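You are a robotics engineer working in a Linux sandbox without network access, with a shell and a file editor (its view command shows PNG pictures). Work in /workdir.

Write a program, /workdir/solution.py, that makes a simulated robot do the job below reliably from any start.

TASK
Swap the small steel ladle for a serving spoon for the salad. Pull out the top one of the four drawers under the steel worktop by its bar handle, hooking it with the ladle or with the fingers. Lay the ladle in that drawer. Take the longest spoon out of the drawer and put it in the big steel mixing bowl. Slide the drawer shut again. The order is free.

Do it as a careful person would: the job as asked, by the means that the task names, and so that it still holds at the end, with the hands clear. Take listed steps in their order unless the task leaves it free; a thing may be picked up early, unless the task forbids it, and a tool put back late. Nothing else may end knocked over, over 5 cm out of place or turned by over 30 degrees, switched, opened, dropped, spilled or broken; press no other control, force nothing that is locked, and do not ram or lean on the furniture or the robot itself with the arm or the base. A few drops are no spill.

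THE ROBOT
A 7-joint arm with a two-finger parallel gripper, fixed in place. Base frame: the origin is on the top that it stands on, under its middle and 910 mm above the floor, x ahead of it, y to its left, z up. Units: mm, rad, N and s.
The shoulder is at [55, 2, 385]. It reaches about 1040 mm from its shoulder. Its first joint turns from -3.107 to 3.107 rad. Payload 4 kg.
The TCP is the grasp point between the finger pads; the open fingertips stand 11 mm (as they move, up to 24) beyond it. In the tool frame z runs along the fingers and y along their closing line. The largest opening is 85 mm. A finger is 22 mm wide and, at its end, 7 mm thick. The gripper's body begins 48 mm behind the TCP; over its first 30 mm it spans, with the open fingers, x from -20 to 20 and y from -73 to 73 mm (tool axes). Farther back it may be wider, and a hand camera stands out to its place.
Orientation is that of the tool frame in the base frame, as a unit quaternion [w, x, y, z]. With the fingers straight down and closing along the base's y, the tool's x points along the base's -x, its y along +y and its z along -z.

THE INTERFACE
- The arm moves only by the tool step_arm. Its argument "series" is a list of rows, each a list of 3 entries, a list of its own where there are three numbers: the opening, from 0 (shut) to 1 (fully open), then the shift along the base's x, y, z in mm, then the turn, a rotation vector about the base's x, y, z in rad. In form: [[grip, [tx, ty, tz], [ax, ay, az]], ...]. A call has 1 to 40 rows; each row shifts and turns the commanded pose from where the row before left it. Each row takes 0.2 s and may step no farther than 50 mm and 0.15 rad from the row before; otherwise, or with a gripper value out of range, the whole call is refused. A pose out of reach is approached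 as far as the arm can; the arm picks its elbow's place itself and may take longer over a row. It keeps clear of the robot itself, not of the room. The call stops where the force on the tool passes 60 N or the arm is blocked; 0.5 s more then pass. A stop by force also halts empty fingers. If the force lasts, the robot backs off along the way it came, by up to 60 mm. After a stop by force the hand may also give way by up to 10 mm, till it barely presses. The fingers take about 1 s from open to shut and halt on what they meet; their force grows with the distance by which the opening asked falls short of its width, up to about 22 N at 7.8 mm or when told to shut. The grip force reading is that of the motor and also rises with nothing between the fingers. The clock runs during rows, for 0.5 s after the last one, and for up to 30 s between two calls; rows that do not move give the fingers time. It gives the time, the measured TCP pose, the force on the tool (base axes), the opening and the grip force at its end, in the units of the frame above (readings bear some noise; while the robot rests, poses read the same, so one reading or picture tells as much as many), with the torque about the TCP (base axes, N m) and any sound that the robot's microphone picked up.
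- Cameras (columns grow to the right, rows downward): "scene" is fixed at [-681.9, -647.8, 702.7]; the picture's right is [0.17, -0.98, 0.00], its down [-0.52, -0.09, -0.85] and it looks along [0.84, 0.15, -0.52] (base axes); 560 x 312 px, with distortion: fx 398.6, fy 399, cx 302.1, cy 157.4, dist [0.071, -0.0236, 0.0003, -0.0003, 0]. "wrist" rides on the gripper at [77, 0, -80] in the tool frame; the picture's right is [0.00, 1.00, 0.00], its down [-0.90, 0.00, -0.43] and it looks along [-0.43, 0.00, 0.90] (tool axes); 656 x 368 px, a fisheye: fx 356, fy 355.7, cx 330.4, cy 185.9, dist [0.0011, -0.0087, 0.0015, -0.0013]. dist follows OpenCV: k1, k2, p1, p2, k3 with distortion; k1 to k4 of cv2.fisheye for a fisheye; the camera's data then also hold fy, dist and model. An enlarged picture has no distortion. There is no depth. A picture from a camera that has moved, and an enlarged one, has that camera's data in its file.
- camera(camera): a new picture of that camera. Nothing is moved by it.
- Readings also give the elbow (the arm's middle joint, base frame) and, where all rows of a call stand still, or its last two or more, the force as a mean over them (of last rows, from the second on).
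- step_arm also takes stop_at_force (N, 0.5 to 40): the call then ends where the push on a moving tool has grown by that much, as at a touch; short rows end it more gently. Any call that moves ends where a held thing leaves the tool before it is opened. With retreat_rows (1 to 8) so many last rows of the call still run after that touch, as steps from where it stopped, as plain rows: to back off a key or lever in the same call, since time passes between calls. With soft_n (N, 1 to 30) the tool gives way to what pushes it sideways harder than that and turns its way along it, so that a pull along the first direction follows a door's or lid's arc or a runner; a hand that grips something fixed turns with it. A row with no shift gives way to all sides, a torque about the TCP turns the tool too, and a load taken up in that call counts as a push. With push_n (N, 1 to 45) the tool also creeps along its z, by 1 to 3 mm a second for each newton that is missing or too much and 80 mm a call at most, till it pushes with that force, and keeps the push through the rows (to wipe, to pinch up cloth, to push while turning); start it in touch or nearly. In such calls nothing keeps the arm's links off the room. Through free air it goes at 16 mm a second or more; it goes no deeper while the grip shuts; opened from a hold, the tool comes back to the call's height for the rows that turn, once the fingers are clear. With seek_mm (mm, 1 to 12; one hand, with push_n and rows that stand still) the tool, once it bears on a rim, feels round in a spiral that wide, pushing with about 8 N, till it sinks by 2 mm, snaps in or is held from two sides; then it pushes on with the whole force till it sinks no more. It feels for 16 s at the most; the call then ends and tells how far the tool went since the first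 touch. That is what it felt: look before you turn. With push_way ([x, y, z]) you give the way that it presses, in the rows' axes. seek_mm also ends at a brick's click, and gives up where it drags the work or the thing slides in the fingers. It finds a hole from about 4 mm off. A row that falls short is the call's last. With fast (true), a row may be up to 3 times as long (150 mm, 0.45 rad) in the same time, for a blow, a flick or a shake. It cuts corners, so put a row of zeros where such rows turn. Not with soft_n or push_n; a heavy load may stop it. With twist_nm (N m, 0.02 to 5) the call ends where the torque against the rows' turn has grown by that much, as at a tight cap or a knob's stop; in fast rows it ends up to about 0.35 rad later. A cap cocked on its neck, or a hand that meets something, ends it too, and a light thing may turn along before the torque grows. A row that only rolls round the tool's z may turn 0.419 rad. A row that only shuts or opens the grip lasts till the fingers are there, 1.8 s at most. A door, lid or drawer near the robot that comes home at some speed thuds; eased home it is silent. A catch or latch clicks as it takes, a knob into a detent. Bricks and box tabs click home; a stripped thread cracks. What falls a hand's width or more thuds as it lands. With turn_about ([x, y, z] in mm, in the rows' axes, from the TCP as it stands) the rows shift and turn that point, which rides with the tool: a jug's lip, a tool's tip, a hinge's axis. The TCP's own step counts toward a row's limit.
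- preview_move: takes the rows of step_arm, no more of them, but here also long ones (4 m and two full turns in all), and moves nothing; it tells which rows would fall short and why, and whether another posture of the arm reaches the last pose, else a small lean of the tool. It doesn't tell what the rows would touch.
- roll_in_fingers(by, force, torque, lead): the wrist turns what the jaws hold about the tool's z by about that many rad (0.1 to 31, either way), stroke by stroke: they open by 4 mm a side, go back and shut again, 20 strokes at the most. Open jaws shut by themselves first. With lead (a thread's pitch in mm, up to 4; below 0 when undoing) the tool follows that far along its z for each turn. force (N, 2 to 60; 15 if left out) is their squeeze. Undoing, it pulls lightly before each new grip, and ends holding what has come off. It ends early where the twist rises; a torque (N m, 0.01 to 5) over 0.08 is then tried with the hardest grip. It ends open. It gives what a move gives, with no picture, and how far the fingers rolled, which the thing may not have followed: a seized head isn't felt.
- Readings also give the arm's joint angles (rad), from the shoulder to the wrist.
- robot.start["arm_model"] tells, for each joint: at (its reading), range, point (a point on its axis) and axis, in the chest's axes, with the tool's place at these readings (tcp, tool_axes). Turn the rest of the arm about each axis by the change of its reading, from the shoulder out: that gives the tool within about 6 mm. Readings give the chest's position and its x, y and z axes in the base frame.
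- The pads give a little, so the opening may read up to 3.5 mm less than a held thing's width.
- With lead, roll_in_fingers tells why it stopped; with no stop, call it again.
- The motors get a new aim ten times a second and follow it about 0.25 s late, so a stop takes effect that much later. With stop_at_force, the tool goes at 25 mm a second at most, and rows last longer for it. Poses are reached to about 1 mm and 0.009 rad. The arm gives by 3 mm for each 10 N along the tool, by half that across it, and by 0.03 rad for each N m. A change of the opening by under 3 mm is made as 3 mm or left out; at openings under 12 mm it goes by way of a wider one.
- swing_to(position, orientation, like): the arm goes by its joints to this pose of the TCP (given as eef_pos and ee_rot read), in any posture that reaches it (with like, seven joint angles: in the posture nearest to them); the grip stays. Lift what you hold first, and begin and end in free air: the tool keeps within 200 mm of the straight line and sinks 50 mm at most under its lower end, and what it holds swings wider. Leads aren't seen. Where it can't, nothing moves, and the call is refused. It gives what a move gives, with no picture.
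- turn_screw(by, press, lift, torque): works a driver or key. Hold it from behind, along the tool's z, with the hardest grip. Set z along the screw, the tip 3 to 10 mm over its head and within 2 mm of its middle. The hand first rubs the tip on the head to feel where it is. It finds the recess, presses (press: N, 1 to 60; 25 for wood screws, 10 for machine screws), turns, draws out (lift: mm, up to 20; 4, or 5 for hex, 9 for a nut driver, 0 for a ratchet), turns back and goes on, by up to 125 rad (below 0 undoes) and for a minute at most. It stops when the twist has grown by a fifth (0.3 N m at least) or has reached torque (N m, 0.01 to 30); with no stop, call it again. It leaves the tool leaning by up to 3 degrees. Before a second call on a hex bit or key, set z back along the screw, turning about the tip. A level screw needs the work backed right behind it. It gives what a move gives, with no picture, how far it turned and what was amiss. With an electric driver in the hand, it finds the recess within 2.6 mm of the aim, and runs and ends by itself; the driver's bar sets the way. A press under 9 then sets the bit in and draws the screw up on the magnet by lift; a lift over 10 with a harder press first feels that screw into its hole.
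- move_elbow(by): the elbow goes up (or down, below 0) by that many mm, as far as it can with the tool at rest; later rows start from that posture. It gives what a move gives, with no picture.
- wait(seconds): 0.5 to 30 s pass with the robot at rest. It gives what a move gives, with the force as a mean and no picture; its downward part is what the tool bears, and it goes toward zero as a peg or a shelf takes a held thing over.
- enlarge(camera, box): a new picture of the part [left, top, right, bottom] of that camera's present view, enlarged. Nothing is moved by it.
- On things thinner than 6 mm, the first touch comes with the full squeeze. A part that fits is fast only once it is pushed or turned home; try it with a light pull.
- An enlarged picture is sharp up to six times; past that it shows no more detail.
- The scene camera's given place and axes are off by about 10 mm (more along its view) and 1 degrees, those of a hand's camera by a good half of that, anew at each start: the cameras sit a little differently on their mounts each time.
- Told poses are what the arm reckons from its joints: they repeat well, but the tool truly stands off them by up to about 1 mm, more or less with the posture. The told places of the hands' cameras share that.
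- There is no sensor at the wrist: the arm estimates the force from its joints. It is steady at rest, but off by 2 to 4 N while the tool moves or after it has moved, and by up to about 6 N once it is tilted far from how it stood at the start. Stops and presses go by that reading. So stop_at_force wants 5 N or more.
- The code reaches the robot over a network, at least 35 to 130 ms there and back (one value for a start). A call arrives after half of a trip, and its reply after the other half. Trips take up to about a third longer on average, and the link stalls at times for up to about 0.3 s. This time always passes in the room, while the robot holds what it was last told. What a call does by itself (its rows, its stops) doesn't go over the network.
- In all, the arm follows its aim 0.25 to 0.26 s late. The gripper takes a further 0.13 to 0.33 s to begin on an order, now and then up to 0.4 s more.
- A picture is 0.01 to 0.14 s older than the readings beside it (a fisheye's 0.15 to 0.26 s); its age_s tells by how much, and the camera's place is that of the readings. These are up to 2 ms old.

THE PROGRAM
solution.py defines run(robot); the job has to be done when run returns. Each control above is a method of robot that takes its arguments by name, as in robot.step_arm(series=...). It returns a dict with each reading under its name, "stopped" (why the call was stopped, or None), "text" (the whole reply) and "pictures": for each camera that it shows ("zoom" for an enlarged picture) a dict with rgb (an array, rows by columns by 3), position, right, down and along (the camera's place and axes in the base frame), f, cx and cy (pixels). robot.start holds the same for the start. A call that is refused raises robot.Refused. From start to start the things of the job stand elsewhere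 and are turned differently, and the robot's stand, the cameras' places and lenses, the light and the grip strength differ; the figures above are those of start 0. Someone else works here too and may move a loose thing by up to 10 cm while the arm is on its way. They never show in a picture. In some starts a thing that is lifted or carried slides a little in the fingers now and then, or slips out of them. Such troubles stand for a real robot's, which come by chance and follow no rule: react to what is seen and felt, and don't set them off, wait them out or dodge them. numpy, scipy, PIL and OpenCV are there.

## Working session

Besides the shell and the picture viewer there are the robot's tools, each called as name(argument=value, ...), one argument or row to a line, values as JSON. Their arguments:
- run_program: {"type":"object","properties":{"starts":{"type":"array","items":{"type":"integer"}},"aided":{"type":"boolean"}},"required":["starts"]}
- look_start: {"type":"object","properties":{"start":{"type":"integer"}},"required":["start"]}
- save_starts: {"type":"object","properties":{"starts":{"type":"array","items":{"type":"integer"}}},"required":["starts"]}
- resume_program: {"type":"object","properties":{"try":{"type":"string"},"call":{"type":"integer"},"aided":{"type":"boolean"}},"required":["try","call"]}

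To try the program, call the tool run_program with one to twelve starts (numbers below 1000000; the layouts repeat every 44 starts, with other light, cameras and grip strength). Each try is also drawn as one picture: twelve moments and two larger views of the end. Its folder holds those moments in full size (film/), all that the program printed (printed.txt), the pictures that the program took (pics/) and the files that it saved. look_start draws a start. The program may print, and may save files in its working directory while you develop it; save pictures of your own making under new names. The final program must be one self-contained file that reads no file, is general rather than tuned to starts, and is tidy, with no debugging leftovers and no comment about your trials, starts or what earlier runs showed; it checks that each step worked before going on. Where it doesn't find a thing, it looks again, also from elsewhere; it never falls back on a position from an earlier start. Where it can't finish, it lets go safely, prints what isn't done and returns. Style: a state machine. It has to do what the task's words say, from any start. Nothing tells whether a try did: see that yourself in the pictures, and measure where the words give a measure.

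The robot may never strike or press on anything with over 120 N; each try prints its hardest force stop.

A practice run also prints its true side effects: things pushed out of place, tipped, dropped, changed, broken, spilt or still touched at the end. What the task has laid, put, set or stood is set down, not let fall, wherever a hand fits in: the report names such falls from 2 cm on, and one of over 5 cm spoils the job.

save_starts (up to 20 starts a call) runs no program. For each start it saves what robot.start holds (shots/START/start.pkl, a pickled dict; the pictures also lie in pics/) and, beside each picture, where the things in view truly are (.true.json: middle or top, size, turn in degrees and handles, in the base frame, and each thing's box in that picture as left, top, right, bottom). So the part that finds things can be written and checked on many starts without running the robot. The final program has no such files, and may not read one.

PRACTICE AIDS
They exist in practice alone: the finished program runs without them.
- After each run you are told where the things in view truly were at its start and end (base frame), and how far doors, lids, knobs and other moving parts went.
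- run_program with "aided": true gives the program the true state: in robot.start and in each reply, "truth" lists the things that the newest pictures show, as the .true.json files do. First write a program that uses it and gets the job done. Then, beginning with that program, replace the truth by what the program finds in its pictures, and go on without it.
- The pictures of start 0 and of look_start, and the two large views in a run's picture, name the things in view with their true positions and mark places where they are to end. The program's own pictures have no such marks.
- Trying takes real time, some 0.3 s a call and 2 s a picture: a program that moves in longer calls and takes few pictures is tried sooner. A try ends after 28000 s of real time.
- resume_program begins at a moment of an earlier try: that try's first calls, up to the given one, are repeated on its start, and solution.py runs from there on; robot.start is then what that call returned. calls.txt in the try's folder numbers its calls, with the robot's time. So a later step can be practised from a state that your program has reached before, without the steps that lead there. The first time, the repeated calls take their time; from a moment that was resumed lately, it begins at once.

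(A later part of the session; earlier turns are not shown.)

View /workdir/dev/m.png

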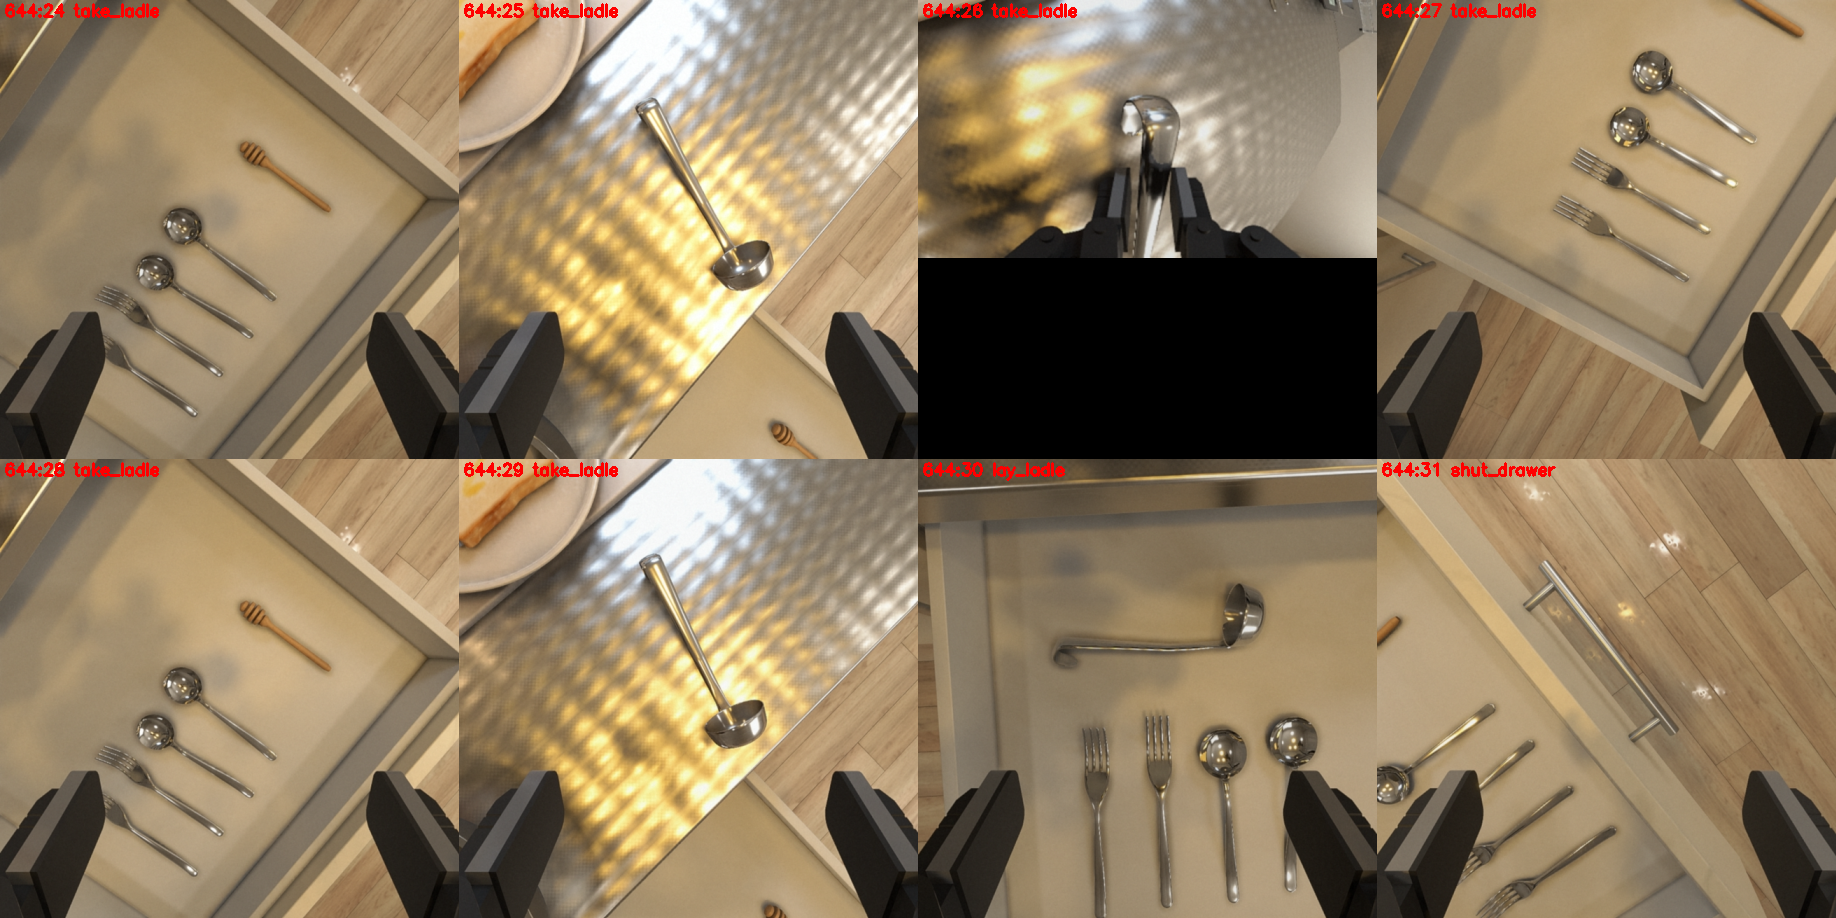

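```bash
cd /workdir; ls; ls dev; wc -l dev/p_*.py solution.py; tail -5 /tmp/mc0.txt /tmp/mc1.txt; grep -c FAIL /tmp/mc0.txt /tmp/mc1.txt; pgrep -af mc.py
```

```text
dev
pics
runs
shots
solution.py
start0
R12
R8
aid1.py
base.py
build.sh
chk.py
collect.py
edit.py
elb.py
ends.py
ev.py
ev2.sh
evl.py
fake.py
fake2.py
final_036.py
final_037.py
final_041.py
final_046.py
grip_test.py
head.txt
kf.py
lib.py
m.png
m1.png
m2.png
m3.png
mc.py
mcs.py
mkresume.py
mont.py
mv.py
overview.py
p_job.py
p_job_v3.py
p_job_v4.py
p_job_v5.py
p_job_v6.py
p_job_v7.py
p_job_v8.py
p_motion.py
p_motion_v3.py
p_motion_v5.py
p_motion_v8.py
p_plan.py
p_plan_old.py
p_plan_v2.py
p_plan_v3.py
p_plan_v4.py
p_plan_v5.py
p_plan_v6.py
p_plan_v7.py
p_plan_v8.py
p_see.py
p_see_v1.py
p_see_v3.py
p_see_v4.py
p_see_v5.py
p_see_v6.py
p_see_v7.py
p_see_v8.py
plain.py
probe.py
probe2.py
rep.py
resume_fetch.py
samples.py
seeit.py
seeit2.py
show.py
slips.py
sp.py
spoons.pkl
spy.py
sweep.py
t1.py
t2.py
t3.py
t_plan.py
t_pull.py
trk.py
truth.py
vis.py
wrap.py
   512 dev/p_job.py
   431 dev/p_job_v3.py
   474 dev/p_job_v4.py
   483 dev/p_job_v5.py
   495 dev/p_job_v6.py
   500 dev/p_job_v7.py
   515 dev/p_job_v8.py
   295 dev/p_motion.py
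   261 dev/p_motion_v3.py
   273 dev/p_motion_v5.py
   278 dev/p_motion_v8.py
   485 dev/p_plan.py
   129 dev/p_plan_old.py
   293 dev/p_plan_v2.py
   354 dev/p_plan_v3.py
   407 dev/p_plan_v4.py
   433 dev/p_plan_v5.py
   436 dev/p_plan_v6.py
   453 dev/p_plan_v7.py
   472 dev/p_plan_v8.py
   496 dev/p_see.py
   390 dev/p_see_v1.py
   415 dev/p_see_v3.py
   445 dev/p_see_v4.py
   455 dev/p_see_v5.py
   472 dev/p_see_v6.py
   486 dev/p_see_v7.py
   496 dev/p_see_v8.py
  1912 solution.py
 13546 total
/tmp/mc0.txt:0
16305 timeout 3400 python dev/mc.py 0 12
grep: /tmp/mc1.txt: No such file or directory
```

```bash
cd /workdir; cat dev/p_job.py
```

```text
# ---------------------------------------------------------------- the job

State = enum.Enum("State", "SURVEY FIND_DRAWER FIND_THINGS UNLATCH DRAW_OUT TAKE_SPOON PUT_SPOON TAKE_LADLE LAY_LADLE "
                           "SHUT_DRAWER WITHDRAW DONE")
MAX_TRIES = 5
# For trouble in a state: the state to try again from, and the state to go on with once the tries are used up.
ON_TROUBLE = {
    State.SURVEY: (State.SURVEY, State.DONE),
    State.FIND_DRAWER: (State.SURVEY, State.DONE),
    State.FIND_THINGS: (State.FIND_THINGS, State.DONE),
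    State.UNLATCH: (State.UNLATCH, State.SHUT_DRAWER),
    State.DRAW_OUT: (State.DRAW_OUT, State.SHUT_DRAWER),
    State.TAKE_SPOON: (State.TAKE_SPOON, State.TAKE_LADLE),
    State.PUT_SPOON: (State.TAKE_SPOON, State.TAKE_LADLE),
    State.TAKE_LADLE: (State.TAKE_LADLE, State.SHUT_DRAWER),
    State.LAY_LADLE: (State.TAKE_LADLE, State.SHUT_DRAWER),
    State.SHUT_DRAWER: (State.SHUT_DRAWER, State.WITHDRAW),
    State.WITHDRAW: (State.WITHDRAW, State.DONE),
}


# A place in the counter's frame to look at: from how far, how much slanting into the counter, and with the whole lens?
View = collections.namedtuple("View", "place distance slant wide", defaults=(0.0, False))


class Job:
    """The state machine. Each state is a method that checks its own result and returns the next state."""

    def __init__(self, robot):
        self.robot = robot
        self.arm = Arm(robot)
        self.room = Room(self.arm)
        self.mount = np.zeros(6)
        self.tries = collections.Counter()      # how often each state ran into trouble
        self.fumbles = collections.Counter()    # how often in a row the fingers got no hold of each utensil
        self.pictures = []          # the newest round of pictures
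        self.missed = None          # the shape that the last search did not find
        self.side = None            # on which side of the robot, along the counter, the job lies
        self.aim = np.inf           # the ends of the utensil that the fingers last went for
        self.release = None         # the tool pose at which to let go of a held thing
        self.way_back = []          # tool poses that take a held thing back to where it lay
        self.ladle_laid = False
        self.drawer_shut = True

    def run(self):
        state = State.SURVEY
        while state is not State.DONE:
            try:
                state = getattr(self, state.name.lower())()
            except (Trouble, self.robot.Refused) as trouble:
                print(f"{state.name}: {trouble}")
                self.get_clear()
                self.tries[state] += 1
                state = ON_TROUBLE[state][self.tries[state] >= MAX_TRIES]
        undone = [words for words, done in (("the longest spoon is not in the bowl", self.room.spoon_in_bowl),
                                            ("the ladle is not in the drawer", self.ladle_laid),
                                            ("the drawer is not shut", self.drawer_shut)) if not done]
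        print("Not done: " + "; ".join(undone) + "." if undone else "Done.")

    # ------------------------------------------------------------ moving

    def go(self, p, R):
        """Rises as far as need be, goes across and comes down. The way across is planned anew once raised."""
        arm = self.arm
        for _ in range(7):
            route = plan_route(arm, self.room, p, R, arm.held)
            if route is None:
                break
            if arm.miss(route.start, arm.R) < 8:
                arm.travel(route.goal, R, route.arch)
                arm.line(p, R)
                return
            arm.line(route.start)
        raise OutOfReach("no way there is clear")

    def approach(self, p, R, slow, force=8.0):
        """The last stretch to a pose, slowly and ready for a touch; how far short of it the tool stays."""
        self.arm.line(p + slow, R, step=25)
        self.arm.follow([(p, R)], step=5, stop_at_force=force)
        return float(np.linalg.norm(self.arm.p - p))

    def back_off(self, distance):
        self.arm.line(self.arm.p - distance * self.arm.R[:, 2], step=25)

    def let_go(self, opening):
        """Lets go of the held thing, draws the hand back, and gives where the thing was left."""
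        thing, self.arm.held = self.arm.held.carried(self.arm.p, self.arm.R), None
        self.arm.set_opening(opening)
        self.back_off(110)
        return thing

    def get_clear(self):
        """After trouble: takes a held thing back to where it lay, and draws the empty hand away."""
        arm, failures = self.arm, (Trouble, self.robot.Refused)
        with contextlib.suppress(*failures):
            if arm.held is not None:
                self.go(*self.way_back[0])
                arm.follow(self.way_back[1:-1], step=20)
                self.approach(*self.way_back[-1], self.way_back[-2][0] - self.way_back[-1][0])
                self.let_go(PICK_OPENING)
                return
        with contextlib.suppress(*failures):
            if arm.held is not None:
                arm.follow([(arm.p + (FLOOR - arm.p[2]) * UP, arm.R)], step=5, stop_at_force=8)
        arm.held = None
        with contextlib.suppress(*failures):
            if arm.grip == 0 and arm.opening > EMPTY:
                arm.set_opening(HANDLE_OPENING)
            if self.room.frame is not None and arm.p[2] < 200:
                self.back_off(90)
        with contextlib.suppress(*failures):
            if arm.p[2] < 60:
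                arm.line(arm.p + 60 * UP)

    # ------------------------------------------------------------ looking

    def snap(self, wide):
        """What the hand camera shows once the arm has come to rest: all of it, or its middle square enlarged."""
        self.arm.note(self.robot.wait(seconds=0.5))
        if wide:
            return self.robot.camera(camera="wrist")["pictures"]["wrist"]
        height, width = self.robot.start["pictures"]["wrist"]["rgb"].shape[:2]
        box = [(width - height) // 2, 0, (width + height) // 2, height]
        return self.robot.enlarge(camera="wrist", box=box)["pictures"]["zoom"]

    def picture(self, wide=False):
        picture, held = Picture(self.snap(wide), self.mount, self.arm.opening), self.arm.held
        if held is not None:
            picture.hide(held.at(held.shape.head))
        return picture

    def look(self, views):
        """Pictures of the views that are in reach. Empty fingers open wide there, to be out of the picture."""
        self.pictures, frame = [], self.room.frame
        for view in views:
            pose = plan_view(self.arm, self.room, frame.at(*view.place), view.distance, view.slant * frame.y - UP)
            if pose is not None:
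                with contextlib.suppress(OutOfReach):
                    self.go(*pose)
                    if self.arm.held is None and self.arm.grip < 1:
                        self.arm.set_opening(FULL_OPENING)
                    self.pictures.append(self.picture(view.wide))
        return self.pictures

    def search(self, find, *rounds):
        """Takes the views of one round after another till find gives something for a round's pictures; else None."""
        found = (find(pictures) for pictures in map(self.look, rounds) if pictures)
        return next((result for result in found if result is not None), None)

    def worktop_views(self):
        """Rounds of views that cover more and more of the worktop."""
        return ([View((x * self.side, 170, 0), 500) for x in (-190, 190)],
                [View((x * self.side, 140, 0), 420, 0.35) for x in (130, -130)],
                [View((x * self.side, 200, 0), 480) for x in (-430, 430)])

    def drawer_views(self):
        """Rounds of views of the open drawer: from above, then slanting in under the worktop."""
        middle = (FRONT_WALL - self.room.pulled + EDGE) / 2
        return ([View((x * self.side, middle, FLOOR), 460) for x in (-110, 110)],
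                [View((0, EDGE - 50, FLOOR), 480, 0.6)],
                [View((x * self.side, EDGE, FLOOR), 400, 0.9) for x in (-130, 130)])

    def inspect(self, thing):
        """Looks from close by at where a utensil is thought to lie; gives it as it is seen, and how well it shows."""
        room, height = self.room, thing.ground()
        for _ in range(2):
            x, y, _ = room.frame.local(thing.ends().mean(axis=0))
            hidden = room.frame.local(thing.at(thing.shape.points))[:, 1].max() - EDGE + 25 if height == FLOOR else 0
            slant = max(hidden, 0) / 110 + 0.1 * (sum(self.tries.values()) % 3)
            views = ([View((x, y, height), 360, slant + more)] for more in (0, 0.25, 0.5))
            seen, quality = self.search(lambda pictures: find_lying(thing.shape, pictures, room, height, thing),
                                        *views) or (None, 0.0)
            if quality < MAYBE or np.linalg.norm(seen.origin - thing.origin) < 40:
                break
            thing = seen
        return seen, quality

    def confirm(self, thing, quality):
        """Inspects a utensil that is believed in this much; the belief stands if it is seen to lie just so."""
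        seen, close = self.inspect(thing)
        agrees = close > MAYBE and np.abs(seen.ends() - thing.ends()).max() < 18
        return seen, max(close, quality) if agrees else close

    def seek(self, shape, rounds, expected=None):
        """A lying utensil, checked from close by: the first that surely shows, else the likeliest; or None.

        Once a search has missed it, it may show less well.
        """
        best = (None, LIKELY - 0.05 * (self.missed is shape))
        if expected is not None:
            best = highest([best, self.inspect(expected)])
        for views in rounds:
            if best[1] > SURE:
                break
            thing, quality = find_lying(shape, self.look(views), self.room, views[0].place[2])
            if quality > MAYBE:
                best = highest([best, self.confirm(thing, quality)])
        self.missed = shape if best[0] is None else None
        return best[0]

    def seek_bowl(self):
        room = self.room
        rounds = [] if room.bowl is None else [[View(room.frame.local(room.bowl.top), 400)]]
        bowl = self.search(lambda pictures: find_bowl(pictures, room), *rounds, *self.worktop_views())
        if bowl is None:
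            raise Trouble("the mixing bowl is not to be seen")
        room.bowl = bowl

    def seek_spoon_in_bowl(self):
        """Looks into the bowl and notes whether the spoon is in it."""
        def find(pictures):
            room.bowl = find_bowl(pictures, room) or room.bowl
            return find_in_bowl(pictures[0], room)

        room = self.room
        place = room.frame.local(room.bowl.top)
        room.spoon_in_bowl = self.search(find, [View(place, 400)], [View(place, 350, 0.3)])
        return room.spoon_in_bowl

    def measure_pull(self):
        """How far the drawer is out. What the arm reckons is finer than a picture, so it stands if that agrees."""
        room = self.room
        views = ((room.pulled, 0.35 if room.pulled < 60 else 0.1), (room.pulled, 0.7), (100, 0.4), (330, 0.2))
        seen = self.search(lambda pictures: find_pull(pictures[0], room.frame),
                           *([View((0, -out, BAR_HEIGHT), 340, slant)] for out, slant in views))
        if seen is None:
            raise Trouble("the drawer's handle is not to be seen")
        if abs(seen - room.pulled) > 7:
            room.pulled = max(seen, 0.0)
        return room.pulled

    # ------------------------------------------------------------ picking up and putting down

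    def plan_take(self, thing, height, plan_release):
        """A grasp of a utensil, the poses that lift it to this height, and the pose at which to let it go; or None.

        After a fumble the fingers go for another part of the handle, and lower.
        """
        fumbles = self.fumbles[thing.shape]
        favourite = thing.shape.grips[fumbles % 2]
        grips = [(u, 0.4 * abs(u - favourite) + 300 * crowding(self.pictures, thing, u)) for u in thing.shape.grips]
        for p, R in itertools.islice(grasps(self.arm, self.room, thing, grips, 1.5 - 0.7 * min(fumbles, 3)), 100):
            held = thing.in_tool(p, R)
            lift = plan_lift(self.arm, self.room, held, p, R, height)
            release = lift and plan_release(thing, held)
            if release:
                return p, R, lift, release
        return None

    def draw_near(self, thing):
        """Draws a utensil from under the worktop, or from too far off, and gives about where it is then."""
        arm, planners = self.arm, (plan_draw, plan_rake) if thing.ground() == FLOOR else (plan_fetch,)
        drag = next(filter(None, (planner(arm, self.room, thing) for planner in planners)), None)
        if drag is None:
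            raise Trouble(f"the {thing.shape.name} is out of reach")
        arm.set_opening(drag.opening)
        self.go(drag.p + drag.away, drag.R)
        if self.approach(drag.p, drag.R, 50 * unit(drag.away), force=6) > 10:
            raise Trouble("the fingers met something on their way down")
        arm.set_opening(0)
        arm.follow([(arm.p + drag.shift, drag.last_R)], step=4, stop_at_force=12)
        drawn = arm.p - drag.p
        arm.set_opening(drag.opening)
        arm.line(arm.p + 5 * UP + 0.2 * drag.away)
        arm.line(arm.p + 0.7 * drag.away, step=25)
        return Utensil(thing.shape, thing.origin + drawn * [1, 1, 0], thing.axes)

    def take(self, thing, height, plan_release):
        """Takes a utensil by its handle and lifts it to this height.

        A look before the fingers shut checks that it still lies there, unless it was just found there a second time.
        """
        arm, name = self.arm, thing.shape.name
        plan = self.plan_take(thing, height, plan_release)
        for _ in range(4):
            if plan is None:
                thing, quality = self.inspect(self.draw_near(thing))
                if quality < LIKELY:
                    raise Trouble(f"the {name} is no longer to be seen")
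                plan = self.plan_take(thing, height, plan_release)
        if plan is None:
            raise Trouble(f"no grasp of the {name} is in reach")
        p, R, lift, self.release = plan
        arm.set_opening(PICK_OPENING)
        self.go(p - HOVER * R[:, 2], R)
        self.fumbles[thing.shape] += 1
        self.close_in(p, R)
        seen_again, self.aim = np.abs(thing.ends() - self.aim).max() < 10, thing.ends()
        if not seen_again and not handle_shows(self.picture(wide=True), thing):
            raise Trouble(f"the {name} does not lie between the fingers as planned")
        if not EMPTY < arm.set_opening(0) < 22:
            raise Trouble(f"the fingers did not shut on the {name}'s handle")
        arm.held, self.way_back = thing.in_tool(p, R), lift[::-1] + [(p, R)]
        for poses, step in ((lift[:1], 8), (lift[1:], 25)):
            if not arm.follow(poses, step):
                raise Trouble(f"the {name} does not come free")
            self.fumbles[thing.shape] = 0

    def close_in(self, p, R):
        """Brings the fingers down round a handle; a leaning hand narrows them on the way to keep them off the top."""
        slow = -60 * R[:, 2]
        for opening in CLOSING_STEPS:
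            back = max(lowest_point(p, R, CLOSING_STEPS[-1]) - lowest_point(p, R, opening), 0) / -R[2, 2]
            self.arm.set_opening(opening)
            if self.approach(p - back * R[:, 2], R, slow + back * R[:, 2]) > 6:
                raise Trouble("the fingers met something on their way down")
            if back < 1:
                return
            slow = self.arm.p - p

    def lower_spoon(self, p, R, watch):
        """Lowers the spoon stretch by stretch while the bowl shows in its place; True if it may be let go then."""
        def stayed():
            return not watch or bowl_shows(self.picture(wide=True), self.room)

        for height in (110, 75, 40, 0):
            if not stayed():
                return False
            if not self.arm.follow([(p + height * UP, R)], step=5, stop_at_force=8):
                break
        return np.linalg.norm(self.arm.p - p) < 40 and stayed()

    # ------------------------------------------------------------ states

    def survey(self):
        """Looks down from high up where the scene camera points, for the hand camera's mount and the top's edge."""
        arm, start, room = self.arm, self.robot.start["pictures"], self.room
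        scene = start["scene"]
        aim = scene["position"] - scene["along"] * scene["position"][2] / scene["along"][2]
        attempt = self.tries[State.SURVEY] + self.tries[State.FIND_DRAWER]
        bearing = np.arctan2(aim[1], aim[0]) + 0.15 * attempt * (-1) ** attempt
        shots = []
        for out in (heading(bearing + offset) for offset in (-0.3, 0.3, 0.0)):
            pose = camera_pose(arm.shoulder * [1, 1, 0] + 430 * out + 530 * UP, -UP, out)
            (arm.travel if room.frame is None else self.go)(*pose)
            shots.append(self.snap(wide=True))
        mount = find_mount([Picture(shot, self.mount, None) for shot in shots + [start["wrist"]]])
        eye, p, R = Picture(shots[-1], mount, None).eye, arm.p, arm.R
        for spin in (turn(out, 0.65 * np.sign(arm.joints[0])), turn(UP, 1.5)):
            arm.travel(eye + spin @ (p - eye), spin @ R)
            shots.append(self.snap(wide=True))
        *downwards, aside, spun = (Picture(shot, mount, arm.opening) for shot in shots)
        self.mount = find_turn(downwards[-1], spun, aside, mount)
        for picture in downwards + [spun]:
            picture.set_mount(self.mount)
        room.frame = find_edge(downwards + [spun])
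        if room.frame is None:
            raise Trouble("the worktop's edge is not to be seen")
        self.side = np.sign(np.dot(aim, room.frame.x))
        return State.FIND_DRAWER

    def find_drawer(self):
        """Looks along the front under the worktop for the stack of four drawers."""
        room = self.room
        along = self.search(lambda pictures: find_drawers(pictures[0], room.frame),
                            *([View((x * self.side, 0, -160), 430, 1.0, wide=True)] for x in (560, 750, 350)))
        if along is None:
            raise Trouble("the drawers are not to be seen")
        room.frame = Frame(room.frame.at(along, 0, 0), room.frame.y)
        return State.FIND_THINGS

    def find_things(self):
        """Looks over the worktop, sets the frame right by its edge, and finds the bowl and the ladle."""
        room, pictures = self.room, self.look(self.worktop_views()[0])
        if pictures:
            room.frame = fit_edge(pictures, room.frame)
            room.bowl = find_bowl(pictures, room)
        if room.bowl is None:
            self.seek_bowl()
        ladle, quality = find_lying(LADLE, pictures, room, 0.0)
        room.ladle = ladle if quality > SURE else self.seek(LADLE, self.worktop_views())
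        if room.ladle is None:
            raise Trouble("the ladle is not to be seen")
        return State.UNLATCH

    def unlatch(self):
        """Takes the bar between the fingers and pulls the drawer off its catch, far enough to hook it from above."""
        arm, room = self.arm, self.room
        if self.measure_pull() > UNLATCHED - 15:
            return State.DRAW_OUT
        moves = HandleMoves(arm, room)
        angles = moves.pinch_angles(UNLATCHED)
        p, R = moves.pinch(*angles, room.pulled)
        arm.set_opening(HANDLE_OPENING)
        self.go(p - 100 * R[:, 2], R)
        if self.approach(p, R, -35 * R[:, 2], force=12) > 6 or not 7 < arm.set_opening(0) < 16:
            raise Trouble("the fingers did not get round the bar")
        self.drawer_shut = False
        off_catch = moves.pinch(*angles, min(room.pulled + 50, UNLATCHED))
        if arm.follow([off_catch], step=3):
            arm.follow([moves.pinch(*angles, UNLATCHED)], step=12, start=off_catch)
        room.pulled += np.dot(p - arm.p, room.frame.y)
        arm.set_opening(HANDLE_OPENING)
        self.back_off(70)
        if self.measure_pull() < UNLATCHED - 15:
            raise Trouble("the drawer did not follow the hand")
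        return State.DRAW_OUT

    def draw_out(self):
        """Hooks the shut fingers behind the bar and draws the drawer out as far as the arm can push it back from."""
        arm, room = self.arm, self.room
        moves = HandleMoves(arm, room)
        goal = moves.longest_pull()
        if self.tries[State.DRAW_OUT] and self.measure_pull() > goal - 25:
            return State.TAKE_SPOON
        p, R = moves.hook(room.pulled, gap=4)
        arm.set_opening(0)
        self.go(p - 80 * R[:, 2], R)
        if self.approach(p, R, -40 * R[:, 2], force=10) > 6:
            raise Trouble("the fingers did not get behind the bar")
        path = [moves.hook(pulled) for pulled in np.linspace(room.pulled + 15, goal - 20, 5)]
        if arm.follow(path, step=14):
            arm.follow([moves.hook(goal - 3)], step=5, stop_at_force=12, start=path[-1])
        room.pulled += np.dot(p - arm.p, room.frame.y)
        arm.follow([(arm.p + 2 * room.frame.y, arm.R)])
        self.back_off(110)
        if self.measure_pull() < goal - 25:
            raise Trouble("the drawer did not come all the way")
        return State.TAKE_SPOON

    def take_spoon(self):
        """Looks where the bowl is by now and that it is empty, then takes the spoon from wherever it lies."""
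        arm, room = self.arm, self.room
        if self.seek_spoon_in_bowl():
            return State.TAKE_LADLE
        spoon = self.seek(SPOON, self.drawer_views() + self.worktop_views())
        if spoon is None:
            raise Trouble("the longest spoon is not to be seen")
        self.take(spoon, 170, lambda _, held: plan_lean(arm, room, held))
        return State.PUT_SPOON

    def put_spoon(self):
        """Leans the spoon in the bowl, watching the bowl unless a look from afar has just shown that it stayed."""
        arm, room, moved = self.arm, self.room, np.inf
        for _ in range(4):
            pose = plan_lean(arm, room, arm.held)
            if pose is None:
                raise Trouble("the bowl is out of reach with this hold of the spoon")
            p, R = pose
            self.go(p + 150 * UP, R)
            if self.lower_spoon(p, R, watch=moved > 6):
                break
            arm.line(p + 150 * UP, R, step=15)
            before = room.bowl
            self.seek_bowl()
            moved = np.linalg.norm(room.bowl.top - before.top)
        else:
            raise Trouble("the spoon does not go into the bowl")
        room.spoon_in_bowl = self.let_go(30)
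        if not self.seek_spoon_in_bowl():
            raise Trouble("the spoon is not to be seen in the bowl")
        return State.TAKE_LADLE

    def take_ladle(self):
        """Maps the free part of the drawer's floor, then takes the ladle from wherever it lies."""
        room = self.room
        from_above, *slanting = self.drawer_views()
        floor_map = self.search(lambda pictures: FloorMap(pictures, room), from_above)
        if floor_map is None:
            raise Trouble("the drawer's floor is not to be seen")
        room.first_floor_map = room.first_floor_map or floor_map
        ladle = self.seek(LADLE, (from_above, *self.worktop_views(), *slanting), room.ladle)
        if ladle is None:
            raise Trouble("the ladle is not to be seen")
        room.ladle, self.ladle_laid = ladle, ladle.ground() == FLOOR
        self.take(ladle, 110, lambda thing, held: plan_lay(self.arm, room, thing, held, floor_map))
        self.ladle_laid = False
        return State.LAY_LADLE

    def lay_ladle(self):
        p, R = self.release
        self.go(p + (130 - p[2]) * UP, R)
        self.approach(p, R, 35 * UP)
        _, quality = self.confirm(self.let_go(PICK_OPENING), SURE)
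        if quality < LIKELY and self.seek(LADLE, self.drawer_views()) is None:
            raise Trouble("the ladle is not to be seen in the drawer")
        self.ladle_laid = True
        return State.SHUT_DRAWER

    def shut_drawer(self):
        """Pushes on the bar with the shut fingers, and eases the drawer home till its catch clicks."""
        arm, room = self.arm, self.room
        if self.drawer_shut:
            return State.WITHDRAW
        moves, force = HandleMoves(arm, room), min(25 + 8 * self.tries[State.SHUT_DRAWER], 40)
        lean = moves.push_lean(self.measure_pull()) or 0.7
        p, R = moves.push(lean, room.pulled, gap=9)
        arm.set_opening(0)
        self.go(p - 100 * R[:, 2], R)
        if self.approach(p, R, -40 * R[:, 2], force=10) > 6:
            raise Trouble("the fingers did not get in front of the bar")
        path = [moves.push(lean, pulled) for pulled in np.linspace(room.pulled + 9, min(room.pulled + 9, 25), 6)]
        if arm.follow(path, step=14):
            arm.follow([moves.push(lean, -25)], step=4, stop_at_force=force, start=path[-1])
        pressed_home = arm.clicked or force == 40
        room.pulled = max(room.pulled + 7 + np.dot(p - arm.p, room.frame.y), 0.0)
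        arm.line(arm.p - 15 * room.frame.y - 80 * arm.R[:, 2], step=25)
        if self.measure_pull() > SHUT or not pressed_home:
            raise Trouble("the drawer is not home")
        self.drawer_shut = True
        return State.WITHDRAW

    def withdraw(self):
        """Ends high over the bowl, with a last look that the spoon is still in it."""
        self.seek_spoon_in_bowl()
        return State.DONE


def run(robot):
    Job(robot).run()
```

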